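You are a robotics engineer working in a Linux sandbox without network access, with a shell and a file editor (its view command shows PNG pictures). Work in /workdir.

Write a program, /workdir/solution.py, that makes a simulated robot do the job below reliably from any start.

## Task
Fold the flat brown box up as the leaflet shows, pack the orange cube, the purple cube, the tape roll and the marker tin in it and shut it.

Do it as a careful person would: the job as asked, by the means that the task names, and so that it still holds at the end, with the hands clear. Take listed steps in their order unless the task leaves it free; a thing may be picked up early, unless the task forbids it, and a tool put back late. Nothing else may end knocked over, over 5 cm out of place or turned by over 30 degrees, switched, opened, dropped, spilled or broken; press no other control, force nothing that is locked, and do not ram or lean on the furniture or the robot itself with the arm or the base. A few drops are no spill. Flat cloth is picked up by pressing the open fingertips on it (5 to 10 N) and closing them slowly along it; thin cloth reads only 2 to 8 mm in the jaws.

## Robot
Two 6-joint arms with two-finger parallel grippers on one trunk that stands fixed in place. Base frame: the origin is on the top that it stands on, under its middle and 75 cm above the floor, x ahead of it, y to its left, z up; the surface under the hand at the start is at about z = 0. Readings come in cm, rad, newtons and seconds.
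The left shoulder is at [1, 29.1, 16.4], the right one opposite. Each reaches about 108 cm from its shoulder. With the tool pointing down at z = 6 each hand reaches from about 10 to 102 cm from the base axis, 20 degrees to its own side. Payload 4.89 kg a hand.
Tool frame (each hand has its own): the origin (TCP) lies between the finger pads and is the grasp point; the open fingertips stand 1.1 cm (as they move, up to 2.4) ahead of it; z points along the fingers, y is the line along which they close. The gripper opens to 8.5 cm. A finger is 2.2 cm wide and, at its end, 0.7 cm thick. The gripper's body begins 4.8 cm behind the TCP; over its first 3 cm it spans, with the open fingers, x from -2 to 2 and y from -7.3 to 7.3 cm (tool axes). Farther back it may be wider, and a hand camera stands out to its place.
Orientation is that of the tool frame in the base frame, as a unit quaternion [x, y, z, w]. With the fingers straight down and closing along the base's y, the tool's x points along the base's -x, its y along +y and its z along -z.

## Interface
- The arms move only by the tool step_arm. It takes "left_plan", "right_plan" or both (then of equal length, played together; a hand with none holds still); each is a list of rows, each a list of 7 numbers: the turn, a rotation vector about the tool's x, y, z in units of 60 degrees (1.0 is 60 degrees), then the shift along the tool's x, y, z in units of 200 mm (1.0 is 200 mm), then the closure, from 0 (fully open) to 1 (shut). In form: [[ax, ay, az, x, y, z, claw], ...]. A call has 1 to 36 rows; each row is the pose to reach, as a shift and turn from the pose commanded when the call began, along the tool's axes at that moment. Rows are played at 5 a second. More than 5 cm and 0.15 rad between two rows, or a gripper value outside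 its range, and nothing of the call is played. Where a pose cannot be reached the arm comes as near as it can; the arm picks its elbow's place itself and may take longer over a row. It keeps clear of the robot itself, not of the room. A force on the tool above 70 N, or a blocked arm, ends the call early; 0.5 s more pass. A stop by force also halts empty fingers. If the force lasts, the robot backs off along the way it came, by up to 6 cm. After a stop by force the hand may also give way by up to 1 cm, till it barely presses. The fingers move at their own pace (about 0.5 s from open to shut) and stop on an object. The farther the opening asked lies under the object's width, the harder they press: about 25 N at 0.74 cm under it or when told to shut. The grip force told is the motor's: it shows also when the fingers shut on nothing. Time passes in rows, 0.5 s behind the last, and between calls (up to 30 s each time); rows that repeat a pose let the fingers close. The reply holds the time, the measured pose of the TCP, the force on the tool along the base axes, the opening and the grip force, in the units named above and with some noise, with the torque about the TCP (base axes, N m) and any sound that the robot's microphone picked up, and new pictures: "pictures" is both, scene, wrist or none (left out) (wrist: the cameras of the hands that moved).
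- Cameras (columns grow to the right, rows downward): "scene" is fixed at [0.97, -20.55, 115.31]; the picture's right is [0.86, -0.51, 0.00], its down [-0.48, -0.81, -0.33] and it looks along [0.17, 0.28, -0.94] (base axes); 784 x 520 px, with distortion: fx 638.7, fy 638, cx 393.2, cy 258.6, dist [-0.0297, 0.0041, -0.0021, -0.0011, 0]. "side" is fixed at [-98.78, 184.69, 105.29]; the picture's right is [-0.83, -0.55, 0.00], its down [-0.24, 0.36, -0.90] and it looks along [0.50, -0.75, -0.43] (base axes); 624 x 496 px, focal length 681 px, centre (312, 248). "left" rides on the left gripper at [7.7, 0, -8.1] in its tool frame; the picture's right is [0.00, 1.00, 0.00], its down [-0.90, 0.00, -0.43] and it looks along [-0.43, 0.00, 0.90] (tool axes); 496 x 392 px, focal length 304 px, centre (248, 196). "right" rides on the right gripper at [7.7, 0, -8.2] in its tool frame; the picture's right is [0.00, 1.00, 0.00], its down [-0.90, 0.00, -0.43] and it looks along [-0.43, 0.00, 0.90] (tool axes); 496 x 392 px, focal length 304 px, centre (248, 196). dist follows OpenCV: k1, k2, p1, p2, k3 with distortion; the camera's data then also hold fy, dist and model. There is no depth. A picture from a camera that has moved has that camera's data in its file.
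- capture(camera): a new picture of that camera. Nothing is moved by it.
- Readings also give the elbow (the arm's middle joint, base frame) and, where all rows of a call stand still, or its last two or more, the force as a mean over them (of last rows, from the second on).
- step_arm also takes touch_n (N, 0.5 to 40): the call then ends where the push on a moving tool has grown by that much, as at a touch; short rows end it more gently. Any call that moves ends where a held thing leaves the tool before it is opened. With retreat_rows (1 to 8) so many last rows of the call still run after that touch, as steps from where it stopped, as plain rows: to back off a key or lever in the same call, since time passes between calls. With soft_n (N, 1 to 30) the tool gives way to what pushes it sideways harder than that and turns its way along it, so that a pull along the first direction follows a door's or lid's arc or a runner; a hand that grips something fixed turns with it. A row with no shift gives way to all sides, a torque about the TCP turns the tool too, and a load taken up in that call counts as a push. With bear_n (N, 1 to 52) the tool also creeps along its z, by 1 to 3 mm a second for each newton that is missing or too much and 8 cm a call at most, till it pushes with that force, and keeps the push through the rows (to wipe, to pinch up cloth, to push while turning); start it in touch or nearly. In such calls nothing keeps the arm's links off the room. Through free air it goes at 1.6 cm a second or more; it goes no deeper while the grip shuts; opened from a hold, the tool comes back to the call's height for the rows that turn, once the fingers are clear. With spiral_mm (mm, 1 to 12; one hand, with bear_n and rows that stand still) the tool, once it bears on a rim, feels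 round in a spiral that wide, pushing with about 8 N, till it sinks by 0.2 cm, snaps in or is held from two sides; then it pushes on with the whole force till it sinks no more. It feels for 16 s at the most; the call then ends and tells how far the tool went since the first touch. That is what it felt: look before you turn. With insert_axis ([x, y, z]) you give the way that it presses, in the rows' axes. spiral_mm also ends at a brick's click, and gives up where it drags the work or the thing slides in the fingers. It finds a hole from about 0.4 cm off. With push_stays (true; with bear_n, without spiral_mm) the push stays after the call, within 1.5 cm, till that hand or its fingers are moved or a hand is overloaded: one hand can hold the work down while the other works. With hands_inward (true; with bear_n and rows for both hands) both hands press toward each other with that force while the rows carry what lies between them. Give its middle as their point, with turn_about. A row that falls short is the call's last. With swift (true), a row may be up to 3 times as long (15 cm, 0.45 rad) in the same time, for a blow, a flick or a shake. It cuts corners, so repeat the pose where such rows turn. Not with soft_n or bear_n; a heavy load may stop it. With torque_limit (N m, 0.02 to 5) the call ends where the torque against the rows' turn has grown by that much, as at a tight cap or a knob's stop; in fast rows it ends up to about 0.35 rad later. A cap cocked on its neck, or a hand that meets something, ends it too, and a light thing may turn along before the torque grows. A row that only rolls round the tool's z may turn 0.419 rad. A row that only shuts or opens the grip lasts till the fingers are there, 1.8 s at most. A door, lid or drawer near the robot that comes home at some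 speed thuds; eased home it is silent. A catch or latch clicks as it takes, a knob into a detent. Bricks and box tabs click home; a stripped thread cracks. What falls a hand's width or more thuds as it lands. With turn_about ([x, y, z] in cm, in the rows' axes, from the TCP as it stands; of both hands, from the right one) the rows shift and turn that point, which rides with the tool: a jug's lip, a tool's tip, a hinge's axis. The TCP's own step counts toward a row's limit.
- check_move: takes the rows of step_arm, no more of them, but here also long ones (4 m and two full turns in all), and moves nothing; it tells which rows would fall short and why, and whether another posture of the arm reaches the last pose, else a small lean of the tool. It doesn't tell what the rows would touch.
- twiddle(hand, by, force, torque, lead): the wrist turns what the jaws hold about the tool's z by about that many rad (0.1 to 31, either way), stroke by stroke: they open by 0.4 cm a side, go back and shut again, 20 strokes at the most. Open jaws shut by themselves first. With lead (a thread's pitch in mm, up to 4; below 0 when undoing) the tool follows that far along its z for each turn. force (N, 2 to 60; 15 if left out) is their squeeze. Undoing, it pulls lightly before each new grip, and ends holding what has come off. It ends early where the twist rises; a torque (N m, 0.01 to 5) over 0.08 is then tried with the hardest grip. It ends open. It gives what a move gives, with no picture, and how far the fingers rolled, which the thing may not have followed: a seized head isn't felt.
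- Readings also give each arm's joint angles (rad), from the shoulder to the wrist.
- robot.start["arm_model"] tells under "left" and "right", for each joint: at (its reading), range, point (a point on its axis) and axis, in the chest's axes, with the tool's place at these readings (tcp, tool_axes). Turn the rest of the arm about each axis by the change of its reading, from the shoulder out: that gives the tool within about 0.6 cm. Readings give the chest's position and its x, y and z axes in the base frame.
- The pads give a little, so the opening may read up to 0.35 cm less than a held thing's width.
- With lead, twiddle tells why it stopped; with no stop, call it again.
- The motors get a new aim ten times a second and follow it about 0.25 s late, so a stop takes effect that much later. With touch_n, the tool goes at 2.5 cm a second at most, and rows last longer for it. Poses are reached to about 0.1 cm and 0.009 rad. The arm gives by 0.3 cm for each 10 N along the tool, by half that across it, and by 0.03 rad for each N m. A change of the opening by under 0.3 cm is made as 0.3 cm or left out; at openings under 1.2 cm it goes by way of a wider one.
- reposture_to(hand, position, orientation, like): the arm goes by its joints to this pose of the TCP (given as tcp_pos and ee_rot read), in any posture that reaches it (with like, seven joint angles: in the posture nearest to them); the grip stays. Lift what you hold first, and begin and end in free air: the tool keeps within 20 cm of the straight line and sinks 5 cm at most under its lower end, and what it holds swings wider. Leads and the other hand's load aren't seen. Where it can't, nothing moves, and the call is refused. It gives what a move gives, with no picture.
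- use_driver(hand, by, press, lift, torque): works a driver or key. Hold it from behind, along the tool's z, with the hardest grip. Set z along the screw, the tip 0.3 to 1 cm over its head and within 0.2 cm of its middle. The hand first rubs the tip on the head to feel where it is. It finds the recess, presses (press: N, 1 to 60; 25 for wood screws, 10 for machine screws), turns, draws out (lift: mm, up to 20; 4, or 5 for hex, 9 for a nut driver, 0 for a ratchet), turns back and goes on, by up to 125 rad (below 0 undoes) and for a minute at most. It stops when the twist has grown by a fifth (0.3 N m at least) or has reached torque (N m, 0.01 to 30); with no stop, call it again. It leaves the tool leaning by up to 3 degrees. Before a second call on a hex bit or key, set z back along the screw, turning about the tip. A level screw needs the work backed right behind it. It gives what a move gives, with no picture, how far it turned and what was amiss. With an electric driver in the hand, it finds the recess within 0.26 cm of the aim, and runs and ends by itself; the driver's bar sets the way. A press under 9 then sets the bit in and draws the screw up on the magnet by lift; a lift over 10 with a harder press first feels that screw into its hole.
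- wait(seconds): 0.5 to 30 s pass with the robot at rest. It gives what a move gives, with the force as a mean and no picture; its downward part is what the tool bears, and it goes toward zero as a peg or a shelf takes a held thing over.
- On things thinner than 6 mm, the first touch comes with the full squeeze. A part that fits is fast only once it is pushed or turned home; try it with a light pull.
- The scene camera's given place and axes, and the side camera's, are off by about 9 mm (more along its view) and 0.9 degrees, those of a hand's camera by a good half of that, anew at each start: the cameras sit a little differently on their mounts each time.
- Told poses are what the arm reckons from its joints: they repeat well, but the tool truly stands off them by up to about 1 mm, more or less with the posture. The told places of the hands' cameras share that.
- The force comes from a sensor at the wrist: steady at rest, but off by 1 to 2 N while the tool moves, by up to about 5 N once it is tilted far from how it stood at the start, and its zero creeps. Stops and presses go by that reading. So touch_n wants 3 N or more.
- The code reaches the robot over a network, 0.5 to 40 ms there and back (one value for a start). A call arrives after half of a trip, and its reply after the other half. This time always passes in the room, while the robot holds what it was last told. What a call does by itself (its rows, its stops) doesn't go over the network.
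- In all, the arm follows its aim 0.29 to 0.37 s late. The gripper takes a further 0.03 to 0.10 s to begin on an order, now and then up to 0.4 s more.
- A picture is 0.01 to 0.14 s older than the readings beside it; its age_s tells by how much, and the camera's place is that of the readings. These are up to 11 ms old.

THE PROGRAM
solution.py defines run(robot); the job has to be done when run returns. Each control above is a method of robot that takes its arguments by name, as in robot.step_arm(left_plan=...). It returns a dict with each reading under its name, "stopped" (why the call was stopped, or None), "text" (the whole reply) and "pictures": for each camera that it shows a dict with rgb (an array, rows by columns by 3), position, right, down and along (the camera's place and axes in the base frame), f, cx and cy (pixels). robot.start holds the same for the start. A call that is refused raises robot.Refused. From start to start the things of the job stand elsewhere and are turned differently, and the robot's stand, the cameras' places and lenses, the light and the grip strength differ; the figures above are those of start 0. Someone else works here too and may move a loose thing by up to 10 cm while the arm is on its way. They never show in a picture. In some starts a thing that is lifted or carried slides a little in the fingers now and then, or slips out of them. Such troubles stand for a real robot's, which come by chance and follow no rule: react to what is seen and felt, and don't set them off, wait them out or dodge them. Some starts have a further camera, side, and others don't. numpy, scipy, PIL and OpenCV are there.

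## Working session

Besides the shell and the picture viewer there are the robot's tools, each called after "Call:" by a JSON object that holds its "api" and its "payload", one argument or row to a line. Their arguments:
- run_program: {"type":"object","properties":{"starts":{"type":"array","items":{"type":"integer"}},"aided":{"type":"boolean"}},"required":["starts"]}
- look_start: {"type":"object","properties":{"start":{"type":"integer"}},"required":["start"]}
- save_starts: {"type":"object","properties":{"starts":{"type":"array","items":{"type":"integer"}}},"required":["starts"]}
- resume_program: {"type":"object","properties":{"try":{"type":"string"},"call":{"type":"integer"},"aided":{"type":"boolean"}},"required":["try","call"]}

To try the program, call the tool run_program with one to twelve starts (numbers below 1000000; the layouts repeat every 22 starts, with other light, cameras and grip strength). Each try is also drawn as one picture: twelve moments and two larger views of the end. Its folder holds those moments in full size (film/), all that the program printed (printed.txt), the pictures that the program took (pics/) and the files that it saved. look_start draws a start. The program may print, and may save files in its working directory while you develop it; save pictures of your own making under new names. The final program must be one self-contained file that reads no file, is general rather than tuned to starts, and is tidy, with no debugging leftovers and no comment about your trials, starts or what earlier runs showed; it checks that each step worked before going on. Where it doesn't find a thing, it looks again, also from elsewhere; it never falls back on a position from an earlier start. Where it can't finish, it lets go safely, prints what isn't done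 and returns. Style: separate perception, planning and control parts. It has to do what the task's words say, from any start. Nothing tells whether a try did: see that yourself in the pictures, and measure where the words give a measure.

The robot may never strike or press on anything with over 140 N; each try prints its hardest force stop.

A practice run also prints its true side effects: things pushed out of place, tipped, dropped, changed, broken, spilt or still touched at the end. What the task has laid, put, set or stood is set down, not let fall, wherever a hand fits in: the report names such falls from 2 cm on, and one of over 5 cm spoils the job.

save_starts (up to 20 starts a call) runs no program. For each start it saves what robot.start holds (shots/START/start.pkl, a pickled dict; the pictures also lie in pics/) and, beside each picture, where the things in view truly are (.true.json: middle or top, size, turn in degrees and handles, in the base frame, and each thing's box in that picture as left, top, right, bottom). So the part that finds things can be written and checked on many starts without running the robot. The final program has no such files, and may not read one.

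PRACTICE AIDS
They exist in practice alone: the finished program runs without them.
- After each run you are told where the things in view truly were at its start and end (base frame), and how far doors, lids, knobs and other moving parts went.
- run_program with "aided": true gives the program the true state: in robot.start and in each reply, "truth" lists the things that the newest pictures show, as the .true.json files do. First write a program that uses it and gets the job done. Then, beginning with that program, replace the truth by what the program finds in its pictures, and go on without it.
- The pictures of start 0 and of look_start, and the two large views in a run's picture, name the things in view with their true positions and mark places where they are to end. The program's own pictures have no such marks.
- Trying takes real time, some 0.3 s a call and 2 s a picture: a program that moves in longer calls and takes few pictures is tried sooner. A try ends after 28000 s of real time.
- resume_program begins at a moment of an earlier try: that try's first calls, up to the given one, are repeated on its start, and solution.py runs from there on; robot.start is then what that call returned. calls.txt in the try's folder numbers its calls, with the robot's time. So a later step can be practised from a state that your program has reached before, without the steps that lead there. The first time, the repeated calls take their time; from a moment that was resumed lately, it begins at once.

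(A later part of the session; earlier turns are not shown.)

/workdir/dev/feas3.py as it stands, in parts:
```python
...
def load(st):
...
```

```bash
cd /workdir; cat src/60_folder.py
```

```text
# ======================================================================================
# Control: getting the hands and the box into place
# ======================================================================================
PARKING = np.array([[pan, lift, elbow, lift + elbow, np.pi / 2, 0.0] for pan in np.arange(-1.8, 1.5, 0.2)
                    for lift, elbow in ((-0.3, 1.75), (-0.5, 1.7), (0.1, 1.3))])


class Bench:
    """The two hands at the box. Points and orientations are given in the box's frame."""

    def __init__(self, arms, scene, eyes):
        self.arms, self.scene, self.eyes = arms, scene, eyes

    def tip(self, hand):
        return apply(np.linalg.inv(self.scene.box), self.arms.tip(hand))

    def direction(self, v):
        return self.scene.box[:3, :3] @ v

    def trace(self, hand, points, R, claw=1.0, finger=0, step=0.8, settle=0, **options):
        """Takes the fingertips through points."""
        claws = np.broadcast_to(claw, len(points))
        poses = [self.scene.box @ at_tip(p, R, c, finger) for p, c in zip(points, claws)]
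        return self.arms.follow(hand, poses, claws, step, settle, **options)

    def release(self, hand):
        if self.arms.pressing[hand]:
            self.arms.withdraw(hand, 7 * Z)

    def step_aside(self, hand, busy, places=()):
        """Parks a hand clear of `busy`, the balls of the other arm's coming poses, and of the box's coming places."""
        arms = self.arms
        self.release(hand)
        parking = np.vstack([arms.joints(hand), PARKING])
        parking[:, 5] = np.clip(parking[0, 5], -2.0, 2.0)
        balls = balls_of(hand, parking, arms.claw[hand])
        rooms = [ball_gaps(balls, GUARD, each, GUARD) for each in [*np.reshape(busy, (-1, len(RADII), 3)), arms.balls(other(hand))]]
        rooms += [clearance(replace(self.scene, box=box), hand, parking, arms.claw[hand]) for box in [self.scene.box, *places]]
        room, effort = np.min(rooms, 0), np.abs(parking - parking[0])[:, :3].sum(1)
        for i in np.argsort(effort - 2 * np.minimum(room, 4))[:6]:
            if room[i] > 0 and (i == 0 or arms.travel(self.scene, hand, parking[i], arms.claw[hand])):
                return
        raise Failed(f"the {hand} arm has no free way to step aside")

    def bring(self, hand, goal, claw, later=()):
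        """Takes a hand to a pose in the base frame. The other arm makes room for it, and for `later` poses."""
        arms = self.arms
        self.release(hand)
        busy = balls_of(hand, joints_for(hand, np.array([goal, *later])), claw)
        crowded = ball_gaps(busy, GUARD, arms.balls(other(hand)), GUARD).min() < 1.0
        if not crowded and arms.travel(self.scene, hand, goal, claw):
            return
        self.step_aside(other(hand), busy)
        if not arms.travel(self.scene, hand, goal, claw):
            self.step_aside(other(hand), balls_of(hand, joint_line(arms.joints(hand), joints_for(hand, goal), 0.3), claw))
            self.reach(hand, goal, claw)

    def reach(self, hand, goal, claw=1.0):
        """Takes a hand to a pose in the base frame while the other stays where it is."""
        if not self.arms.travel(self.scene, hand, goal, claw):
            raise Failed(f"the {hand} hand has no free way to its work")

    def bring_both(self, plan, claw):
        goals = {plan.hand: (self.scene.box @ plan.work[0], claw), other(plan.hand): (self.scene.box @ plan.helps[0][0], 1.0)}
        apart = lambda hand: ball_gaps(balls_of(hand, joints_for(hand, goals[hand][0]), 1.0), GUARD, self.arms.balls(other(hand)), GUARD)
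        for first in sorted(HANDS, key=apart, reverse=True):
            self.bring(first, *goals[first])
            if self.arms.travel(self.scene, other(first), *goals[other(first)]):
                return
        raise Failed("the hands have no free way to their work")

    def view(self, points, distances):
        """Takes one hand's camera to where it has a good view of the points; returns that hand."""
        arms = self.arms
        for hand in HANDS:
            self.release(hand)
        for attempt in range(3):
            views = [view for hand in HANDS for view in plan_views(
                self.scene, hand, arms.joints(hand), arms.claw[hand], arms.balls(other(hand)), points, distances)[:3]]
            for merit, hand, goal in sorted(views, key=lambda view: -view[0]):
                if (merit > 0.5 or attempt == 2) and arms.travel(self.scene, hand, goal, arms.claw[hand]):
                    return hand
            nearest = sorted(HANDS, key=lambda hand: np.linalg.norm((arms.tip(hand) - points.mean(0))[:2]))[attempt == 0]
            self.step_aside(nearest, [np.linspace(points.mean(0), points.mean(0) + 60 * Z, len(RADII))])
        raise Failed("no hand gets a view")

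    def inspect(self, *panels):
        """Looks at the box, above all at these panels, and updates where it lies and how it is folded."""
        angles = self.scene.angles
        points = [box_points(angles)[::6]]
        points += [apply(panel_frame(name, angles), edge_points(PANELS[name].outline, 1.5, 0)) for name in panels]
        hand = self.view(apply(self.scene.box, np.concatenate(points)), (34, 42, 50))
        self.eyes.find_box(self.scene, [hand], panels)

    def pin(self, hand, keys, force=40.0):
        """Presses the box down with the shut fingers, from the first key pose at the second."""
        target = self.scene.box @ keys[1]
        self.arms.follow(hand, [shifted(target, 0.8 * Z)], step=1.5)
        if not self.arms.feel(hand, -1.6 * Z):
            raise Failed("there is nothing to press on")
        self.arms.press(hand, force)
        print('   pin', self.tip(hand).round(1), keys[1][:3, 2].round(1), self.arms.force(hand))

    def slide(self, way):
        """Slides the box along a way, as far as one grip takes it."""
        arms, scene = self.arms, self.scene
        hand, keys, count, claw = plan_slide(scene, way)
        if hand is None:
            raise Failed("no hand can slide the box")
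        poses = way[:count] @ keys[1]
        self.step_aside(other(hand), balls_of(hand, joints_for(hand, poses[::3]), claw), way[:count:3])
        self.bring(hand, scene.box @ keys[0], claw)
        if not self.eyes.confirm_box(scene, [hand]):
            return
        if claw:
            arms.follow(hand, [scene.box @ keys[1]], step=1.5)
            arms.follow(hand, [arms.aim[hand]] * 3, [claw_for(1.4), claw_for(0.9), 1.0], settle=1)
            if arms.width(hand) < 0.12:
                arms.withdraw(hand, 7 * Z)
                raise Failed("the wall is not between the fingers")
            if arms.follow(hand, [*poses[2::2], poses[-1]], step=2.5, settle=1, touch_n=12.0):
                print('   BUMP', arms.force(hand))
                count = 1 + np.argmin([gap(T, arms.pose(hand))[0] + 15 * gap(T, arms.pose(hand))[1] for T in poses])
            arms.grip(hand, claw)
        else:
            self.drag(hand, way[:count], keys[1])
        scene.box = way[count - 1]
        arms.withdraw(hand, 7 * Z)

    def drag(self, hand, way, grip):
        """Drags the flat blank by friction; the fingers slip a little, so they go farther than it should."""
        arms = self.arms
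        arms.follow(hand, [shifted(self.scene.box @ grip, 0.8 * Z)], step=1.5)
        if not arms.feel(hand, -1.6 * Z):
            raise Failed("there is nothing to press on")
        arms.shift(hand, -0.45 * Z, settle=2)
        sunk = (arms.aim[hand] - way[0] @ grip)[2, 3] * Z
        arms.follow(hand, shifted(way[1:] @ grip, sunk), step=1.5, settle=2)

    def make_room(self, strokes_for):
        """Slides the box, if need be, to where one of the strokes has room. Returns the plan."""
        scene, goal = self.scene, None
        for _ in range(10):
            strokes, table = strokes_for(), Table(scene)
            plans = [plan_stroke(scene, stroke) for stroke in strokes if table.room_at(scene.box[None], stroke.points)[0] > -0.3]
            plan = max(filter(None, plans), key=lambda plan: plan.score, default=None)
            if plan is not None and plan.score > 1.0:
                return plan
            table.explore()
            if goal is None or not np.isfinite(table.effort[goal[1]]):
                goal = table.best_of(strokes)
            if plan is not None and plan.room > 0.2 and plan.score > goal[2].score - 0.5:
                return plan
            print('  move to', table.place(goal[1])[:2, 3], yaw_of(table.place(goal[1])).round(), 'for', goal[2].stroke.name, round(goal[2].room, 1))
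            self.slide(table.way_to(goal[1]))
            self.inspect()
        raise Failed("the box does not come to a place with room to work")

    def take_up(self, strokes_for, claw=1.0):
        """Makes room for one of the strokes and brings both hands there. Returns the plan."""
        for _ in range(4):
            plan = self.make_room(strokes_for)
            print('plan', plan.stroke.name, plan.hand, round(plan.room, 1), round(plan.score, 1), 'off', plan.offset, 'z', plan.work[0][:3, 2].round(1), 't', round(self.arms.reply['time_s']))
            self.bring_both(plan, claw)
            if self.eyes.confirm_box(self.scene, HANDS):
                return plan
            self.inspect()
        raise Failed("the box does not stay where it was seen")


# ======================================================================================
# Control: the folds
# ======================================================================================
class Folder(Bench):
    """Carries out the planned strokes."""

    def find_edge(self, hand, R, edge, outward):
        """Feels for the table beside a flap's edge, then bears on the edge. Returns the fingertips' aim."""
        arms, inward = self.arms, self.direction(-outward)
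        self.trace(hand, [edge * [1, 1, 0] + 1.6 * outward + 0.6 * Z], R, step=2.0, settle=3)
        zero = arms.force(hand)
        on_table = arms.feel(hand, -1.2 * Z)
        if self.tip(hand)[2] > 0.26:
            raise Failed("the card's edge is not where it was seen")
        if edge[2] > 0.3 or not on_table:
            arms.shift(hand, (edge[2] - 0.25 - self.tip(hand)[2]) * Z)
        arms.feel(hand, 1.7 * inward, 6.0)
        arms.shift(hand, 0.1 * inward - 0.03 * Z, settle=2)
        while (self.tip(hand) - edge) @ outward > -0.3:
            push = arms.force(hand) - zero
            missing = 14.5 + push @ inward + 0.6 * max(push[2], 0)
            print('   edge', self.tip(hand).round(2), (self.scene.box[:3, :3].T @ push).round(1))
            if missing < 1.0:
                return apply(np.linalg.inv(self.scene.box) @ arms.aim[hand], [0, 0, tip_ahead(1.0)])
            arms.shift(hand, min(0.025 * missing + 0.03, 0.2) * inward, settle=2)
        raise Failed("the card's edge is not where it was seen")

    def fold_flap(self, plan, hold):
        """Bears on a flap's edge, so that friction takes it along, folds it over and holds it while the crease sets."""
        hand, name, R = plan.hand, plan.stroke.name, plan.work[0][:3, :3]
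        flap, peak, start = FLAPS[name], PEAKS[name.split()[-1]], max(self.scene.angles[name], 0.0)
        self.pin(other(hand), plan.helps[0], 50.0)
        edge = self.find_edge(hand, R, flap_point(flap, plan.offset, *flap.length * heading(start)[:2]), flap.outward)
        swept = [(flap.length - 0.45) * (heading(deg) - heading(start)) for deg in np.arange(start, 101, 5)]
        point = lambda deg: pressing_point(flap, plan.offset, deg)
        self.trace(hand, [edge + out * flap.outward + up * Z for out, up, _ in swept]
                   + [point(deg) for deg in np.linspace(100, peak, 7)], R)
        self.arms.wait(hold)
        self.eyes.check(self.scene, 'peak', hand)
        clear = flap_point(flap, plan.offset, 4.0 if name == "inner" else 3.0, flap.length - 1.0)
        self.trace(hand, [point(deg) for deg in (peak - 20, 100)] + [clear, clear + 5 * Z], R, step=1.5)

    def fold_ear(self, plan):
        hand, name, R = plan.hand, plan.stroke.name, plan.work[0][:3, :3]
        self.pin(other(hand), plan.helps[0])
        path = ear_path(name, self.scene.angles, R, 16)
        self.trace(hand, path[:1], R, step=2.0)
        self.trace(hand, path[1:], R)
        self.arms.wait(2.5)
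        self.eyes.check(self.scene, 'peak', hand)
        self.trace(hand, [*path[-2:7:-1], path[8] + 6 * Z], R, step=1.5)

    def pull_up_front(self, plan):
        """Takes the raised inner wall between the fingers and pulls the front wall up by it."""
        hand, R = plan.hand, plan.work[0][:3, :3]
        self.arms.press(other(hand), 25.0)
        self.trace(hand, [(0, -16.2, 9), (0, -16.2, 2.3)], R, 0.25, step=2.0)
        self.trace(hand, [(0, -15.55, 2.3)], R, 1.0, step=0.15, settle=2)
        self.eyes.check(self.scene, 'pinched', hand)
        if self.arms.width(hand) < 0.12:
            raise Failed("the inner wall is not between the fingers")
        arc = [(0, -9.9 - 5.65 * cos, 2.3 + 5.65 * sin) for cos, sin, _ in map(heading, np.linspace(0, 91, 14))]
        self.trace(hand, arc, R)
        self.arms.wait(2.0)
        self.trace(hand, [(0, -11.0, 7.8), (0, -12.5, 8), (0, -12.5, 13)], R, [1.0, 0.1, 0.1], step=1.0)

    def roll_inner(self, plan):
        """Pushes the inner wall over the ears, pinches it to the front wall and presses its tabs home."""
        arms, hand, helper, x, R = self.arms, plan.hand, other(plan.hand), plan.offset, plan.work[0][:3, :3]
        self.pin(helper, plan.helps[0])
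        self.trace(hand, [(x, -17, 7.5)], R, step=2.0)
        arc = [(x, -10.2 + 3.4 * sin - 0.5 * cos, 5.6 + 3.0 * cos + 0.3 * sin) for cos, sin, _ in map(heading, range(15, 96, 10))]
        self.trace(hand, [(x, -12, 8), (x, -10.7, 8.4), *arc], R)
        self.eyes.check(self.scene, 'arc', hand)
        inside, wide = int(np.sign(R[1, 1])), claw_for(5.0)
        self.trace(hand, [(x, -6.2, 6.3)] * 8, R, np.linspace(1, wide, 8), inside)
        self.trace(hand, [(x, -5.6, 4.0), (x, -5.6, 2.0)], R, wide, inside, step=0.4)
        self.eyes.check(self.scene, 'down', hand)
        pinch = lambda widths: self.trace(hand, [(x, -10.1 + max(w, 0.95) / 2, 2.0) for w in widths], R,
                                          [claw_for(w) for w in widths], step=0.2, settle=3)
        pinch((3.5, 2.5, 1.8))
        self.eyes.check(self.scene, 'pinch', hand)
        self.release(helper)
        for width in (1.3, 1.0, 0.7, 0.0):
            pinch((width,))
        self.eyes.check(self.scene, 'pinched', hand)
        self.scene.angles.update(front=90, rim=90, inner=90)
        self.reach(helper, self.scene.box @ plan.helps[1][0])
        self.pin(helper, shifted(plan.helps[1], 0.3 * Z), 46.0)
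        for _ in range(3):
            for width in (1.3, 1.0, 0.0):
                arms.grip(hand, claw_for(width))
            self.eyes.check(self.scene, 'ratchet', helper)
        arms.grip(hand, claw_for(3.0))
        self.release(helper)
        arms.withdraw(hand, 9 * Z)

    def ride(self, plan, end):
        """Bears on the lid's far edge with the inside of the rear finger and so swings the lid up to an angle.
        Returns the hand's orientation without the lean that the ride adds."""
        arms, hand, box, angles = self.arms, plan.hand, self.scene.box, self.scene.angles
        points, leans = riding_way(angles["back"] + angles["lid"], end)
        R = turn(X, leans[0]) @ plan.work[0][:3, :3]
        poses = np.array([box @ riding_pose(R, point + plan.offset * X, lean) for point, lean in zip(points, leans)])
        self.pin(other(hand), plan.helps[0])
        arms.follow(hand, [box @ plan.work[1]], step=2.0, settle=1)
        if not arms.feel(hand, -0.7 * Z):
            arms.shift(hand, 0.05 * Z)
        arms.shift(hand, self.direction(-2.0 * Y), step=0.5, settle=1)
        t=arms.feel(hand, self.direction(-1.6 * Y), 5.0); print('   bears',t,box[:3,:3].T@(arms.aim[hand]-poses[0])[:3,3])
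        fading = np.clip(1.5 - np.arange(len(poses)) / 10, 0, 1)[:, None]
        self.eyes.check(self.scene, 'on', hand)
        arms.follow(hand, shifted(poses, fading * ((arms.aim[hand] - poses[0])[:3, 3] + self.direction(-0.05 * Y))), step=1.5, settle=2)
        self.eyes.check(self.scene, 'ridden', hand)
        return R

    def swing_lid(self, plan):
        R = self.ride(plan, 90)
        self.arms.wait(4.0)
        back = [behind_lid(deg, 1.2) for deg in (80, 70, 60, 50)]
        back += [back[-1] + [0, 5, -1], back[-1] + [0, 5, 6]]
        self.arms.follow(plan.hand, [self.scene.box @ riding_pose(R, point, 10) for point in back], step=1.5)

    def raise_back(self, plan):
        """Squeezes the flap to the upright lid, which folds it, and stands the back wall up by this hold."""
        arms, hand, x, R = self.arms, plan.hand, plan.offset, self.ride(plan, LID_OVER)
        arms.press(other(hand), 25.0)
        for deg, depth, lean, width in ((LID_OVER, 0.8, 25, 3.0), (108, 0.8, 12, 3.0), (98, 1.0, 0, 3.0), (92, 1.5, 0, 2.8), (90, 2.1, 0, 2.4),
                                        (90, 2.9, 0, 1.6), (90, 18.7 - LID_GRIP, 0, 1.1), (89.7, 18.7 - LID_GRIP, 0, 1.0)):
            goal = self.scene.box @ riding_pose(R, behind_lid(deg, depth) + x * X, lean, width)
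            arms.follow(hand, [goal], claw_for(width), step=0.4, settle=2)
            self.eyes.check(replace(self.scene, angles=dict(self.scene.angles)), 'open', hand)
            if arms.width(hand) > width + 0.7:
                raise Failed("the flap does not fold between the fingers")
        for _ in range(3):
            arms.grip(hand, 1.0)
            print('   grip', arms.width(hand), arms.squeeze(hand))
            if arms.squeeze(hand) > 12:
                break
            arms.grip(hand, claw_for(1.3))
        if not 0.45 < arms.width(hand) < 1.0:
            raise Failed("the lid is not between the fingers")
        hold = lambda backs: arms.follow(hand, [self.scene.box @ holding_pose(R, x, back) for back in backs], step=0.7)
        hold(range(4, 83, 6))
        arms.wait(8.0)
        self.eyes.check(self.scene, 'back up', hand)
        hold(np.linspace(78, BACK_HELD, 3))
        if arms.width(hand) < 0.45:
            raise Failed("the lid slipped out of the fingers")
        self.scene.angles.update(back=BACK_HELD, lid=90 - BACK_HELD, flap=172)
        self.release(other(hand))

    def fold_wing(self, holder, keys, name):
        """Folds a wing of the held lid. The holding hand turns against the push, which twists the lid in its grip."""
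        arms, hand, sign, R = self.arms, other(holder), SIGN[name.split()[0]], keys[0][:3, :3]
        path, held = wing_path(sign, R, 26, self.tip(holder)), arms.aim[holder]
        self.reach(hand, self.scene.box @ keys[0])
        self.trace(hand, path[:1], R, step=1.5)
        twists = np.interp(np.linspace(0, 1, len(path)), [0.1, 0.35, 0.5, 0.8], [0, 10, 10, 0])
        rows = [(self.scene.box @ at_tip(point, R), 1.0) for point in path]
        partner = [(hinge(arms.tip(holder), Z, sign * deg) @ held, 1.0) for deg in twists]
        for i, j in ((0, 7), (7, 10), (10, 13), (13, 17), (17, 26)):
            arms.play(hand, rows[i:j], partner[i:j])
            self.eyes.check(replace(self.scene, angles=dict(self.scene.angles)), 'wing', hand); print('      ', arms.width(holder), arms.reply[holder + '_wrist_torque'])
        arms.wait(5.0)
        self.trace(hand, [*path[-2:12:-1], path[13] + [3 * sign, -3, 2]], R, step=1.5)
        self.scene.angles[name] = 87

    def let_go_of_lid(self, plan):
        arms, hand = self.arms, plan.hand
        arms.shift(hand, -0.8 * Z, step=0.3)
        arms.grip(hand, claw_for(3.0))
        arms.withdraw(hand, 6 * Z)
        self.scene.angles.update(back=42, lid=18, flap=104)

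    def shut(self, plan):
        """Pushes the lid up and over from behind, and presses it in."""
        arms, hand, x, R, angles = self.arms, plan.hand, plan.offset, plan.work[0][:3, :3], self.scene.angles
        self.pin(other(hand), plan.helps[0], 20.0)
        arms.follow(hand, [self.scene.box @ plan.work[1]], step=2.0)
        way = lambda backs, lids: [shutting_point(R, x, back, lid) for back, lid in zip(backs, lids)]
        self.trace(hand, way(np.linspace(angles["back"], 62, 4), np.linspace(angles["lid"], 33, 4)), R, step=1.5)
        jammed = self.trace(hand, way(np.linspace(62, 90, 8), np.linspace(33, 55, 8)), R, touch_n=12)
        self.eyes.check(self.scene, 'half', hand)
        self.release(other(hand))
        arms.shift(other(hand), self.direction([0, -8, 3]))
        if jammed or self.trace(hand, way([90] * 8, np.linspace(55, 91, 8)), R, touch_n=12):
            raise Failed("the lid is caught")
        arms.wait(4.0)
        self.eyes.check(self.scene, 'shut', hand)
        arms.withdraw(hand, 7 * Z)


# ======================================================================================
# Control: the packing
# ======================================================================================
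class Packer(Bench):
    """Carries the goods into the box."""

    def take(self, plan):
        """Takes a good up where it is seen from just above."""
        arms, scene, hand, name = self.arms, self.scene, plan.hand, plan.stroke.name
        width, planned = GOODS[name].width, scene.goods[name]
        self.bring(hand, plan.offset[0], claw_for(width + 2.5), scene.box @ plan.work)
        if not self.eyes.confirm_good(scene, hand, name):
            raise Failed(f"the {name} is no longer where it was seen")
        grasp = scene.goods[name] @ np.linalg.inv(planned) @ plan.offset[1]
        arms.follow(hand, [shifted(grasp, 4.5 * Z)], step=1.5)
        if arms.follow(hand, [grasp], step=0.45, settle=1, touch_n=6.0):
            raise Failed(f"the fingers do not pass the {name}")
        arms.grip(hand, 1.0)
        print('   took', name, arms.width(hand), arms.squeeze(hand), arms.force(hand))
        if abs(arms.width(hand) - width) > 0.7:
            arms.grip(hand, claw_for(width + 2.5))
            raise Failed(f"the {name} is not between the fingers")
        del scene.goods[name]
        arms.carrying[hand] = True
        arms.shift(hand, 9 * Z, step=1.5)

    def put(self, plan):
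        """Sets the held good down in the box."""
        arms, scene, hand, name = self.arms, self.scene, plan.hand, plan.stroke.name
        width = GOODS[name].width
        self.bring(hand, scene.box @ plan.work[0], 1.0)
        if not self.eyes.confirm_box(scene, [hand]):
            self.inspect()
            self.bring(hand, scene.box @ plan.work[0], 1.0)
        if abs(arms.width(hand) - width) > 0.7:
            raise Failed(f"the {name} slipped out of the fingers")
        arms.follow(hand, [scene.box @ shifted(plan.work[1], 2.0 * Z)], step=1.5, settle=1)
        arms.feel(hand, -2.6 * Z, 4.0, 0.2)
        print('   put', name, self.tip(hand), arms.width(hand), arms.force(hand))
        arms.carrying[hand] = False
        arms.grip(hand, claw_for(width + 1.2))
        scene.packed[name] = pose([*self.tip(hand)[:2], CARD])
        arms.withdraw(hand, 9 * Z)
```

```bash
cd /workdir; cat dev/y_lib.py dev/z1.py dev/z2.py dev/mk.sh dev/lg.py; ls runs | tail -30
```

```text
import pickle,time
np.set_printoptions(precision=2,suppress=True,linewidth=200)
NAMES={'front wall':'front','wall top':'rim','inner wall':'inner','back wall':'back','lid flap':'flap','right lid wing':'right wing','left lid wing':'left wing'}
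def short(n): return n.replace('right ','R').replace('left ','L').replace('front ear','FE').replace('back ear','BE')
def absorb(sc,r,seen=None):
    for t in r.get('truth',[]):
        n=t['name']
        if n=='flat brown box':
            sc.box=planar(*t['centre'][:2],t['yaw'])
            if seen is not None: seen['BOX']=(*t['centre'],t['yaw'],t['tilt'])
        elif n.startswith('flat brown') and 'now' in t:
            n=NAMES.get(n[15:],n[15:]); sc.angles[n]=t['now']
            if seen is not None: seen[short(n)]=t['now']
        elif n=='flat box leaflet': sc.leaflet=planar(*t['centre'][:2],t['yaw']+90)@pose([-LEAFLET_DEPTH/2,0,0])
        elif n in GOODS:
            T=planar(*t['centre'][:2],t['yaw']); T[2,3]=t['centre'][2]-GOODS[n].height/2
            if n in sc.goods and n!='': T=T@pose(R=turn(Z,GOODS[n].period*round((yaw_of(sc.goods[n])-t['yaw'])/GOODS[n].period)))
            loc=np.linalg.inv(sc.box)@T if sc.box is not None else T+99
            if T[2,3]>1.5: continue
            if np.abs(loc[:2,3]).max()<9: sc.packed[n]=loc; sc.goods.pop(n,None)
            else: sc.goods[n]=T; sc.packed.pop(n,None)
            if seen is not None and n in sc.packed: seen[n]=tuple(loc[:3,3].round(1).tolist())
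        elif n=='goods tray': sc.tray=planar(*t['centre'][:2],t['yaw'])
class Truth:
    scene_too=False
    def __init__(s,robot,arms): s.r=robot; s.a=arms; s.last={}; s.log=[]
    def grab(s,sc,tag,cams,keep=True):
        seen={}
        for c in cams:
            r=s.r.capture(camera=c); before=dict(sc.angles); absorb(sc,r,seen); p=dict(r['pictures'][c])
            if keep: p['rgb']=cv2.imencode('.png',p['rgb'])[1]; s.log.append(dict(tag=tag,hand=c,pic=p,truth=r.get('truth'),box=sc.box,angles=dict(sc.angles),before=before,leaflet=sc.leaflet,tray=sc.tray,goods=dict(sc.goods),packed=dict(sc.packed),reply={k:v for k,v in s.a.reply.items() if k not in('pictures','text','truth','arm_model')},claw=dict(s.a.claw)))
        ch={k:v for k,v in seen.items() if (v!=s.last.get(k) if type(v)==tuple else abs(v-s.last.get(k,0))>1.5)}; s.last.update(ch)
        return ' '.join(f'{k}={v}' for k,v in sorted(ch.items()))
    def save(s): pickle.dump(s.log,open('log.pkl','wb'))
    def check(s,sc,tag='',h=None):
        box=sc.box; t=s.grab(replace(sc,angles=dict(sc.angles),goods={},packed={}),tag,HANDS+('scene',)*s.scene_too)
        print('  ',tag,apply(np.linalg.inv(box),s.a.tip(h)).round(1),'F',(box[:3,:3].T@s.a.force(h)).round(1),'w',s.a.width(h),t)
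    def find_box(s,sc,hands,panels=()): t=s.grab(sc,'look '+' '.join(panels),hands); t and print('   look',t)
    def confirm_box(s,sc,hands):
        old=sc.box; t=s.grab(sc,'confirm',hands); t and print('   confirm',t); return gap(old,sc.box)[0]<1
    def confirm_good(s,sc,hand,name):
        old=sc.goods[name]; s.grab(sc,'good '+name,[hand]); return gap(old,sc.goods[name])[0]<1.5
def lab(robot,angles={},leaflet=None,box=None,tray=None,B=None):
    a=Arms(robot); sc=Scene(); sc.angles.update(angles)
    if leaflet: sc.leaflet=planar(*leaflet[:2],leaflet[2]+90)@pose([-LEAFLET_DEPTH/2,0,0])
    if box: sc.box=planar(*box)
    if tray: sc.tray=planar(*tray)
    absorb(sc,robot.start); E=Truth(robot,a); E.last={short(k):v for k,v in angles.items()}
    if B is None: B=sc.box[1,3]<0
    dx=5*(not B); dy=45*(not B)
    sc.clutter=((planar(48.1+dx,10.1+dy,0),np.array([4.5,4.5,8])),(planar(28.3+dx,43.3+dy,-4),np.array([12,9,3.])),(planar(43.6+dx,-83.6+dy,142),np.array([4.5,7,9.])),(planar(77+dx,-39.8+dy,0),np.array([15,19,9.])))
    return Folder(a,sc,E),a,sc,E
def job(F):
    sc=F.scene; A=sc.angles
    def until(todo,make,do,claw=1.0):
        for k in range(7):
            if not todo(): return
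            try: do(F.take_up(lambda:make(A,todo()),claw))
            except Failed as e:
                print('RETRY',e); F.fails=getattr(F,'fails',0)+1
                if F.fails>2 or A['back']>20: raise
                for h in HANDS: F.release(h)
                for h in HANDS: F.arms.grip(h,min(F.arms.claw[h],.6)); F.arms.withdraw(h,7*Z)
                F.inspect()
            F.eyes.save()
        raise Failed('gave up')
    def side(p): F.fold_flap(p,6); A[p.stroke.name]=84; F.inspect(p.stroke.name)
    until(lambda:[n for n in ('right side','left side') if A[n]<70],lambda a,t:[flap_stroke(n,a) for n in t],side)
    def ear(p): F.fold_ear(p); A[p.stroke.name]=84; F.inspect(p.stroke.name)
    until(lambda:[n for n in PANELS if 'ear' in n and A[n]<70],lambda a,t:[ear_stroke(n,a) for n in t],ear)
    def inner(p): F.fold_flap(p,.5); F.pull_up_front(p); A.update(front=47,inner=23); F.inspect('inner')
    until(lambda:A['front']<30,lambda a,t:[flap_stroke('inner',a)],inner)
    def roll(p): F.roll_inner(p); F.inspect('inner')
    until(lambda:A['rim']<80,lambda a,t:[roll_stroke(a)],roll)
    def flap(p): F.fold_flap(p,3); A['flap']=62; F.inspect('flap')
    until(lambda:A['flap']<40,lambda a,t:[flap_stroke('flap',a)],flap)
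    def swing(p): F.swing_lid(p); A['lid']=48; F.inspect('flap')
    until(lambda:A['lid']+A['back']<30,lambda a,t:[swing_stroke(a)],swing,claw_for(RIDING_WIDTH))
    wings=lambda:[n for n in ('right wing','left wing') if A[n]<70]
    def lid(p):
        t=wings(); F.raise_back(p)
        for n,k in zip(t,p.helps[1:]): F.fold_wing(p.hand,k,n)
        F.let_go_of_lid(p); F.inspect('lid')
    until(wings,lambda a,t:[lid_stroke(a,t)],lid,claw_for(RIDING_WIDTH))
    P=Packer(F.arms,sc,F.eyes)
    for k in range(9):
        if not sc.goods: break
        try:
            p=P.make_room(lambda:[pack_stroke(sc,min(sc.goods,key=lambda n:GOODS[n].height))]); print('pack',p.stroke.name,p.hand,round(p.room,1),round(p.score,1),p.work[1][:3,3],p.work[1][:3,2],round(F.arms.reply['time_s']))
            P.take(p); P.put(p)
        except Failed as e: print('FAILED',e); F.arms.carrying[p.hand]=False; F.arms.withdraw(p.hand,8*Z)
        P.inspect(); F.eyes.save()
    def shut(p): F.shut(p); A.update(back=90,lid=90); F.inspect()
    until(lambda:A['lid']<80,lambda a,t:[shut_stroke(a)],shut)
def run(robot):
    F,a,sc,E=lab(robot); t0=time.time()
    try:
        for h in HANDS: a.shift(h,(44-a.pose(h)[2,3])*Z)
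        for h,s in (('left',1),('right',-1)):
            for x,y,f,l,t in ((30,25,0,0,0),(38,30,180,10,180),(28,48,90,0,0),(26,62,90,0,0),(24,22,270,0,0)):
                if a.travel(sc,h,pose((x,y*s,42),upright(f*s,l,t)),0.0): E.grab(sc,'survey',[h])
                else: print('no survey',h,x,y)
        F.inspect(); job(F)
    except Failed as e: print('FAILED',e)
    finally: E.save(); print('real',time.time()-t0)
UP={n:85 for n in PANELS if 'ear' in n or 'side' in n}; UP.update(front=90,rim=90,inner=90)
def run(robot):
    F,a,sc,E=lab(robot,dict(UP,flap=60),(49.2,-23,-90),None,(12.5,-68.8,-47),B=True); a.claw={'left':1.0,'right':1.0}; E.scene_too=True; A=sc.angles
    E.grab(sc,'',['scene']); print(sc.box[:2,3],yaw_of(sc.box))
    try:
        W=['right wing','left wing']
        p=F.take_up(lambda:[lid_stroke(A,W)],claw_for(RIDING_WIDTH)); F.raise_back(p)
        for n,k in zip(W,p.helps[1:]): F.fold_wing(p.hand,k,n)
        F.let_go_of_lid(p); E.check(sc,'end',p.hand)
    except Failed as e: print('FAILED',e)
    E.save()
#!/bin/bash
cd /workdir; cat src/00_head.py src/10_geometry.py src/30_motion.py src/40_strokes.py src/50_control.py src/60_folder.py dev/y_lib.py dev/$1.py > solution.py; python3 -m py_compile solution.py
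import pickle,sys,cv2,numpy as np
# lg.py run  -> list ; lg.py run out cols scale idx...
L=pickle.load(open(f'/workdir/runs/{sys.argv[1]}/log.pkl','rb'))
if len(sys.argv)==2: print(' '.join(f"{i}:{e['tag'].replace(' ','_')}/{e['hand'][0]}" for i,e in enumerate(L))); sys.exit()
cols,sc=int(sys.argv[3]),float(sys.argv[4]); ims=[]
for i in map(int,sys.argv[5:]):
    e=L[i]; im=cv2.imdecode(e['pic']['rgb'],1)[...,::-1].copy(); im=cv2.resize(im,(int(496*sc),int(392*sc)),interpolation=cv2.INTER_CUBIC if sc>1 else cv2.INTER_AREA)
    im=np.clip(im.astype(float)*min(2.0,235/np.percentile(im,99)),0,255).astype(np.uint8)
    cv2.putText(im,f"{i} {e['tag']} {e['hand']}",(4,14),0,0.5,(0,255,255),1); ims.append(im)
ims+=[0*ims[0]]*(-len(ims)%cols)
cv2.imwrite(f'/workdir/view/{sys.argv[2]}.png',np.vstack([np.hstack(ims[k:k+cols]) for k in range(0,len(ims),cols)]))
057_start11
058_start11
059_start11
060_start11
061_start11
062_start11
063_start11
064_start11
065_start11
066_start11
067_start0
067_start11
068_start0
068_start11
068_start7
069_start0
070_start0
071_start1
071_start15
071_start17
071_start8
072_start1
073_start15
074_start1
075_start0
075_start11
075_start12
075_start4
076_start11
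077_start11
```

```bash
cd /workdir; cat runs/077_start11/printed.txt | cut -c1-220; python3 dev/lg.py 077_start11; cat runs/077_start11/calls.txt | tail -70 | cut -c1-150
```

```text
[ 22.  -10.9] -10.0
plan lid left 2.5 1.5 off 2 z [ 0.  -0.2 -1. ] t 589
   confirm inner=87.9
   press [-6.9 -6.6 37.9] [-2.1 -3.  39.1] [-0.01 -0.01  0.  ]
   pin [ 0.  -5.5  0.3] [ 0.2 -0.  -1. ] [-2.1 -3.  39.1]
   bears True [ 0.01 -0.02  0.16]
   on [ 2.  30.7  0.7] F [-0.8  2.5  0.3] w 6.45 flap=79.4
   ridden [ 2.1  3.3 17. ] F [-1.5  0.2  0.3] w 6.39 BOX=(22.0, -10.9, 0.1, -10.0, 0) flap=61.3 lid=111.0
   press [ 0.9  0.1 23.7] [ 0.6 -0.1 23.5] [0. 0. 0.]
   open [ 2.1  4.8 16.3] F [-1.  -0.3  1.1] w 3.04 BOX=(22.0, -10.9, 0.2, -10.0, 0) lid=115.0
   open [ 2.1  8.1 17.5] F [-1.8 -0.9  2.6] w 3.07 flap=75.0 lid=110.0
   open [ 2.1 11.1 17.8] F [-1.1 -1.2  5.1] w 3.07 flap=106.8 lid=101.1
   open [ 2.1 13.1 17.5] F [ 0.9 -1.1  4.2] w 2.79 flap=123.5 lid=93.6
   open [ 2.1 14.  16.8] F [0.3 0.1 3.2] w 2.57 flap=134.4 lid=89.5
STOP stopped in row 5 (left hand): the held thing left the tool; the commanded pose is now the measured one [ 0.78 -0.08  2.08  1.99  1.57  0.61] [ 0.74 -0.12  2.73  2.75  1.74 -0.66]
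   open [ 2.1 14.4 16. ] F [ 2.2 -0.2  3.1] w 1.67 flap=154.2
   open [ 2.  14.7 15. ] F [-0.5 -0.5  3.6] w 1.12 flap=167.7
   open [ 2.  14.7 15. ] F [ 0.9 -0.3  3.1] w 1.12 
   grip 0.84 27.9
   back up [ 2.   9.7 20.2] F [-1.2  5.7  1.7] w 1.33 LFE=89.6 flap=165.1 inner=89.9 lid=-1.9
   wing [12. 12. 20.] F [0.2 9.6 1.3] w 0.0 BOX=(20.5, -13.4, 0.5, -12.0, 1) LBE=87.1 RBE=87.1 Rwing=20.1 back=57.9 flap=172.0 lid=25.6
       1.05 [0.02, 0.01, -0.82]
   wing [12.1 10.6 20. ] F [2.6 8.  2.1] w 0.0 BOX=(21.1, -13.6, 0.5, -9.0, 2) Rwing=44.6
       1.08 [0.07, 0.0, -0.72]
   wing [11.5  9.5 20. ] F [ 4.6  6.3 -0.1] w 0.0 BOX=(21.2, -13.6, 0.5, -8.0, 2) Rwing=64.7
       1.08 [0.02, -0.08, -0.62]
   wing [10.1  8.4 19.9] F [5.  3.2 0.5] w 0.0 BOX=(21.1, -13.9, 0.7, -7.0, 3) Rwing=90.4 back=55.7 lid=27.6
       0.84 [0.02, -0.13, -0.29]
   wing [ 6.6  9.  19.9] F [ 5.8 -2.5  0.1] w 0.0 BOX=(20.0, -13.4, 0.7, -11.0, 3) Rwing=148.2
       0.81 [0.06, -0.08, 0.02]
   wing [-12.1  11.9  20. ] F [ 1.3  6.4 -0.1] w 0.0 BOX=(22.9, -14.6, 0.4, -5.0, 1) Lwing=11.2 Rwing=86.5 back=53.5
       1.15 [-0.06, -0.16, 0.83]
   wing [-12.   10.6  19.9] F [-1.   7.6 -0.7] w 0.0 BOX=(24.3, -15.7, 0.6, -1.0, 2) Lwing=13.7 lid=25.6
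       1.49 [-0.01, -0.03, 1.03]
   wing [-11.6   9.4  19.9] F [-4.4  7.8 -0.4] w 0.0 BOX=(25.4, -16.0, 0.7, 2.0, 2) Lwing=22.7
       1.61 [-0.01, -0.14, 1.03]
   wing [-10.5   8.4  20. ] F [-13.7   4.8   1.4] w 0.0 BOX=(27.0, -15.1, 0.6, 8.0, 2) Lwing=26.0 lid=29.2
       1.64 [0.04, -0.3, 1.09]
   wing [-7.   9.1 20.1] F [-19.1   4.1   2.1] w 0.0 BOX=(28.9, -13.8, 0.3, 18.0, 1) Lwing=10.1 lid=31.8
       1.92 [0.2, -0.08, 1.2]
   end [ 2.  11.3 24.9] F [-0.7 -0.4 -0.1] w 3.01 BOX=(24.4, -16.8, 0.2, 0.0, 0) back=43.3 flap=104.3 lid=22.9
0:/s 1:confirm/l 2:confirm/r 3:on/l 4:on/r 5:on/s 6:ridden/l 7:ridden/r 8:ridden/s 9:open/l 10:open/r 11:open/s 12:open/l 13:open/r 14:open/s 15:open/l 16:open/r 17:open/s 18:open/l 19:open/r 20:open/s 21:open/l 22:open/r 23:open/s 24:open/l 25:open/r 26:open/s 27:open/l 28:open/r 29:open/s 30:open/l 31:open/r 32:open/s 33:back_up/l 34:back_up/r 35:back_up/s 36:wing/l 37:wing/r 38:wing/s 39:wing/l 40:wing/r 41:wing/s 42:wing/l 43:wing/r 44:wing/s 45:wing/l 46:wing/r 47:wing/s 48:wing/l 49:wing/r 50:wing/s 51:wing/l 52:wing/r 53:wing/s 54:wing/l 55:wing/r 56:wing/s 57:wing/l 58:wing/r 59:wing/s 60:wing/l 61:wing/r 62:wing/s 63:wing/l 64:wing/r 65:wing/s 66:end/l 67:end/r 68:end/s
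343 640.5 s step_arm
344 640.5 s capture
345 640.6 s capture
346 640.6 s capture
347 641.8 s step_arm
348 641.9 s capture
349 641.9 s capture
350 641.9 s capture
351 643.4 s step_arm
352 646.8 s step_arm
353 655.3 s wait
354 655.3 s capture
355 655.4 s capture
356 655.4 s capture
357 656.7 s step_arm
358 658.1 s step_arm
359 664.3 s step_arm
360 665.7 s step_arm
361 667.8 s step_arm
362 667.8 s capture
363 667.8 s capture
364 667.9 s capture
365 669.1 s step_arm
366 669.1 s capture
367 669.1 s capture
368 669.2 s capture
369 670.5 s step_arm
370 670.5 s capture
371 670.5 s capture
372 670.5 s capture
373 672.0 s step_arm
374 672.0 s capture
375 672.1 s capture
376 672.1 s capture
377 674.5 s step_arm
378 674.6 s capture
379 674.6 s capture
380 674.7 s capture
381 680.2 s wait
382 684.0 s step_arm
383 691.2 s step_arm
384 692.6 s step_arm
385 694.6 s step_arm
386 694.7 s capture
387 694.7 s capture
388 694.8 s capture
389 696.2 s step_arm
390 696.2 s capture
391 696.3 s capture
392 696.3 s capture
393 697.6 s step_arm
394 697.6 s capture
395 697.6 s capture
396 697.6 s capture
397 699.2 s step_arm
398 699.2 s capture
399 699.3 s capture
400 699.3 s capture
401 701.8 s step_arm
402 701.8 s capture
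403 701.8 s capture
404 701.9 s capture
405 707.4 s wait
406 711.3 s step_arm
407 712.5 s step_arm
408 714.3 s step_arm
409 715.7 s step_arm
410 715.8 s capture
411 715.8 s capture
412 715.8 s capture
```

```bash
cd /workdir; ls view | tail -60; ls runs/077_start11 runs/077_start11/film
```

```text
a.png
b.png
c.png
d.png
scene0.png
scene10.png
runs/077_start11:
calls.txt
film
film.png
log.pkl
pics
printed.txt
solution.py

runs/077_start11/film:
00_589s.png
01_613s.png
02_627s.png
03_634s.png
04_639s.png
05_642s.png
06_668s.png
07_671s.png
08_675s.png
09_698s.png
10_702s.png
11_716s.png
```

```bash
cd /workdir; python3 dev/lg.py 077_start11 a 4 0.9 36 37 38 47 51 52 53 56 57 58 59 65; python3 - <<'E'
import pickle,cv2,numpy as np
L=pickle.load(open('/workdir/runs/077_start11/log.pkl','rb'))
E
ls shots/11/pics shots/11
```

```text
shots/11:
pics
start.pkl

shots/11/pics:
000_left.json
000_left.png
000_left.true.json
000_right.json
000_right.png
000_right.true.json
000_scene.json
000_scene.png
000_scene.true.json
000_side.json
000_side.png
000_side.true.json
```

View /workdir/view/a.png

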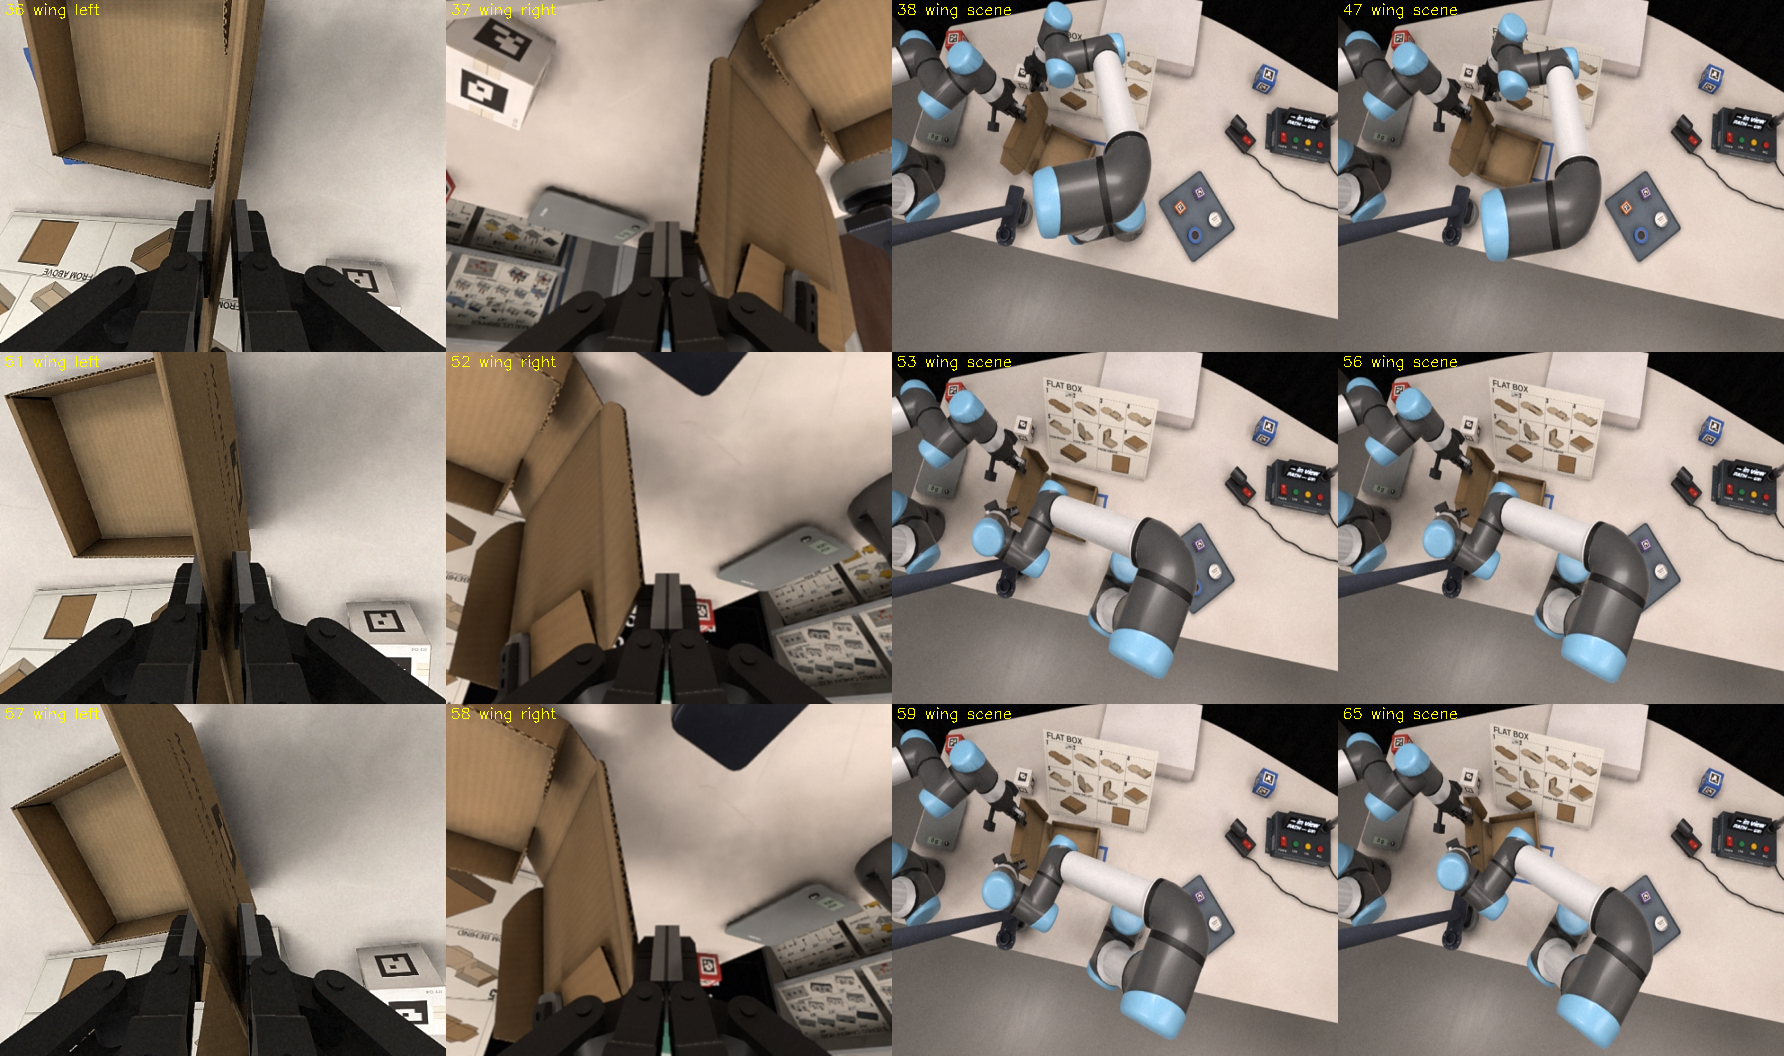

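```bash
cd /workdir; tail -42 runs/075_start11/printed.txt | cut -c1-230; python3 dev/lg.py 075_start11 | tr ' ' '\n' | tail -22 | tr '\n' ' '; python3 - <<'E'
import pickle
L=pickle.load(open('/workdir/runs/075_start11/log.pkl','rb'))
for e in L[-6:]: print(e['tag'],e['hand'],{t['name'][15:]:t['now'] for t in e['truth'] if 'now' in t and t['name'].startswith('flat brown')})
E
grep -n "" runs/075_start11/calls.txt | tail -32 | cut -c1-80
```

```text
       1.24 [0.0, 0.03, -0.88]
   wing [10.4  8.4 18.9] F [9.2 4.1 0.7] w 0.0 BOX=(17.3, -13.3, 0.7, -20.0, 3) Rwing=59.7 back=56.1
       1.21 [-0.01, 0.12, -0.63]
   wing [ 6.8  8.9 18.9] F [ 7.8 -3.3 -0.1] w 0.0 BOX=(17.7, -15.2, 1.5, -11.0, 8) Rwing=148.3 back=49.9 lid=27.7
       0.68 [0.15, 0.01, 0.07]
   wing [-12.   11.8  18.9] F [1.  7.5 0.5] w 0.0 BOX=(23.3, -16.2, 0.7, -4.0, 3) Lwing=12.5 Rwing=86.6 back=53.1 lid=23.8
       0.96 [-0.17, -0.09, 0.84]
   wing [-11.9  10.6  19. ] F [0.6 8.4 0.1] w 0.0 BOX=(24.1, -15.7, 0.6, -1.0, 2) Lwing=18.8
       1.27 [-0.19, -0.07, 0.99]
   wing [-11.4   9.5  19. ] F [-3.9  9.   0.9] w 0.0 BOX=(24.8, -15.5, 0.6, 1.0, 2) Lwing=32.0
       1.36 [-0.18, -0.25, 1.05]
   wing [-10.3   8.3  18.9] F [-11.    3.2   1. ] w 0.0 BOX=(26.6, -15.3, 0.7, 5.0, 4) Lwing=51.4
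       1.33 [-0.03, -0.45, 0.74]
   wing [-7.5  8.9 18.2] F [-30.9   1.1 -13.9] w 0.0 BOX=(31.0, -17.0, 2.7, 0.0, 16) Lwing=104.2
       0.78 [-0.43, -0.43, 0.77]
   look BOX=(26.6, -17.8, 0.2, 4.0, 0) Lwing=81.7 back=41.3 flap=104.3 lid=16.9
pack tape roll right 2.5 2.5 [-3.8   3.8   2.62] [ 0.  0. -1.] 743
   took tape roll 5.08 27.6 [-0.5  0.7  1. ]
   put tape roll [-3.77  3.77  0.3 ] 5.05 [0.3 0.5 0.5]
   look tape roll=(-3.7, 3.8, 0.4)
pack marker tin right 2.5 2.5 [3.8  3.8  2.64] [ 0.  0. -1.] 778
   took marker tin 0.0 19.8 [-0.3  0.8  0.2]
FAILED the marker tin is not between the fingers
pack marker tin right 2.5 1.7 [-3.64 -3.44  2.83] [-0.15 -0.15 -0.98] 800
   took marker tin 4.84 27.4 [1.1 0.7 0.1]
   put marker tin [-3.88 -3.77  0.65] 4.84 [-0.1  0.5  1.1]
   look marker tin=(-3.8, -3.6, 0.4)
pack orange cube right 2.0 1.3 [ 3.99 -3.49  3.03] [-0.18 -0.1  -0.98] 830
   took orange cube 3.41 27.5 [0.9 0.6 0.8]
   put orange cube [ 3.63 -3.75  0.78] 3.41 [1.  0.3 0.6]
   look orange cube=(3.9, -3.6, 0.3)
pack purple cube right 2.2 2.2 [3.8  3.8  2.85] [ 0.  0. -1.] 860
   took purple cube 3.41 27.6 [ 0.4  0.4 -0.1]
   put purple cube [3.87 3.77 0.48] 3.41 [0.4 0.3 0.5]
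   look marker tin=(-3.8, -3.5, 0.4) purple cube=(3.9, 3.8, 0.3)
plan shut left 2.0 1.4 off -2 z [-0.  -0.2 -1. ] t 892
   press [-4.4  1.5 21.4] [-1.5  2.1 20.7] [ 0.   -0.01  0.  ]
   pin [ 5.  -9.6  5.4] [-0.3  0.3 -0.9] [-1.5  2.1 20.7]
   half [-2.   2.7 15.8] F [-1.4  0.8  1.8] w 0.0 BOX=(26.6, -18.0, 0.2, 5.0, 0) lid=48.6 marker tin=(-3.8, -3.6, 0.4) orange cube=(3.7, -3.5, 0.3) purple cube=(3.8, 3.8, 0.3) tape roll=(-3.9, 3.9, 0.4)
RETRY the lid is caught
FAILED the lid is caught
real 1503.0157883167267
110:wing/r 111:wing/l 112:wing/r 113:look_lid/l 114:good_tape_roll/r 115:confirm/r 116:look_/r 117:good_marker_tin/r 118:look_/l 119:good_marker_tin/r 120:confirm/r 121:look_/r 122:good_orange_cube/r 123:confirm/r 124:look_/l 125:good_purple_cube/r 126:confirm/r 127:look_/l 128:confirm/l 129:confirm/r 130:half/l 131:half/r confirm right {'right back ear': 85.4, 'right side': 89.1, 'back wall': 41.3, 'right lid wing': 86.6, 'left back ear': 85.3, 'lid': 16.9, 'wall top': 88.8, 'inner wall': 90.4, 'right front ear': 89.6, 'left side': 89.1}
look  left {'right back ear': 85.4, 'right side': 89.1, 'back wall': 41.3, 'right lid wing': 86.6, 'left back ear': 85.3, 'lid': 16.9, 'wall top': 88.8, 'inner wall': 90.4, 'right front ear': 89.6, 'left side': 89.1}
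confirm left {'wall top': 88.8, 'lid flap': 104.2, 'right front ear': 89.6, 'inner wall': 90.4, 'front wall': 89.4, 'right side': 89.1, 'left front ear': 89.6, 'lid': 16.9, 'left lid wing': 81.7}
confirm right {'wall top': 88.8, 'lid flap': 104.2, 'right front ear': 89.6, 'inner wall': 90.4, 'front wall': 89.4, 'right side': 89.1, 'left front ear': 89.6, 'lid': 16.9, 'left lid wing': 81.7}
half left {'right front ear': 89.6, 'wall top': 88.8, 'lid': 48.6, 'lid flap': 103.9, 'front wall': 89.4, 'inner wall': 90.4, 'left lid wing': 80.9, 'right side': 89.1, 'right lid wing': 86.5, 'left front ear': 89.6}
half right {'right front ear': 89.6, 'wall top': 88.8, 'lid': 48.6, 'lid flap': 103.9, 'front wall': 89.4, 'inner wall': 90.4, 'left lid wing': 80.9, 'right side': 89.1, 'right lid wing': 86.5, 'left front ear': 89.6}
446:446 860.2 s capture
447:447 863.2 s step_arm
448:448 868.2 s step_arm
449:449 868.2 s capture
450:450 869.7 s step_arm
451:451 872.7 s step_arm
452:452 874.1 s step_arm
453:453 876.1 s step_arm
454:454 881.6 s step_arm
455:455 881.6 s capture
456:456 883.5 s step_arm
457:457 886.6 s step_arm
458:458 888.1 s step_arm
459:459 889.7 s step_arm
460:460 892.3 s step_arm
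461:461 892.4 s capture
462:462 896.2 s step_arm
463:463 901.6 s step_arm
464:464 904.6 s step_arm
465:465 904.6 s capture
466:466 904.7 s capture
467:467 906.3 s step_arm
468:468 908.5 s step_arm
469:469 911.1 s step_arm
470:470 912.5 s step_arm
471:471 914.1 s step_arm
472:472 917.8 s step_arm
473:473 923.0 s step_arm
474:474 923.0 s capture
475:475 923.1 s capture
476:476 924.5 s step_arm
477:477 925.7 s step_arm
```

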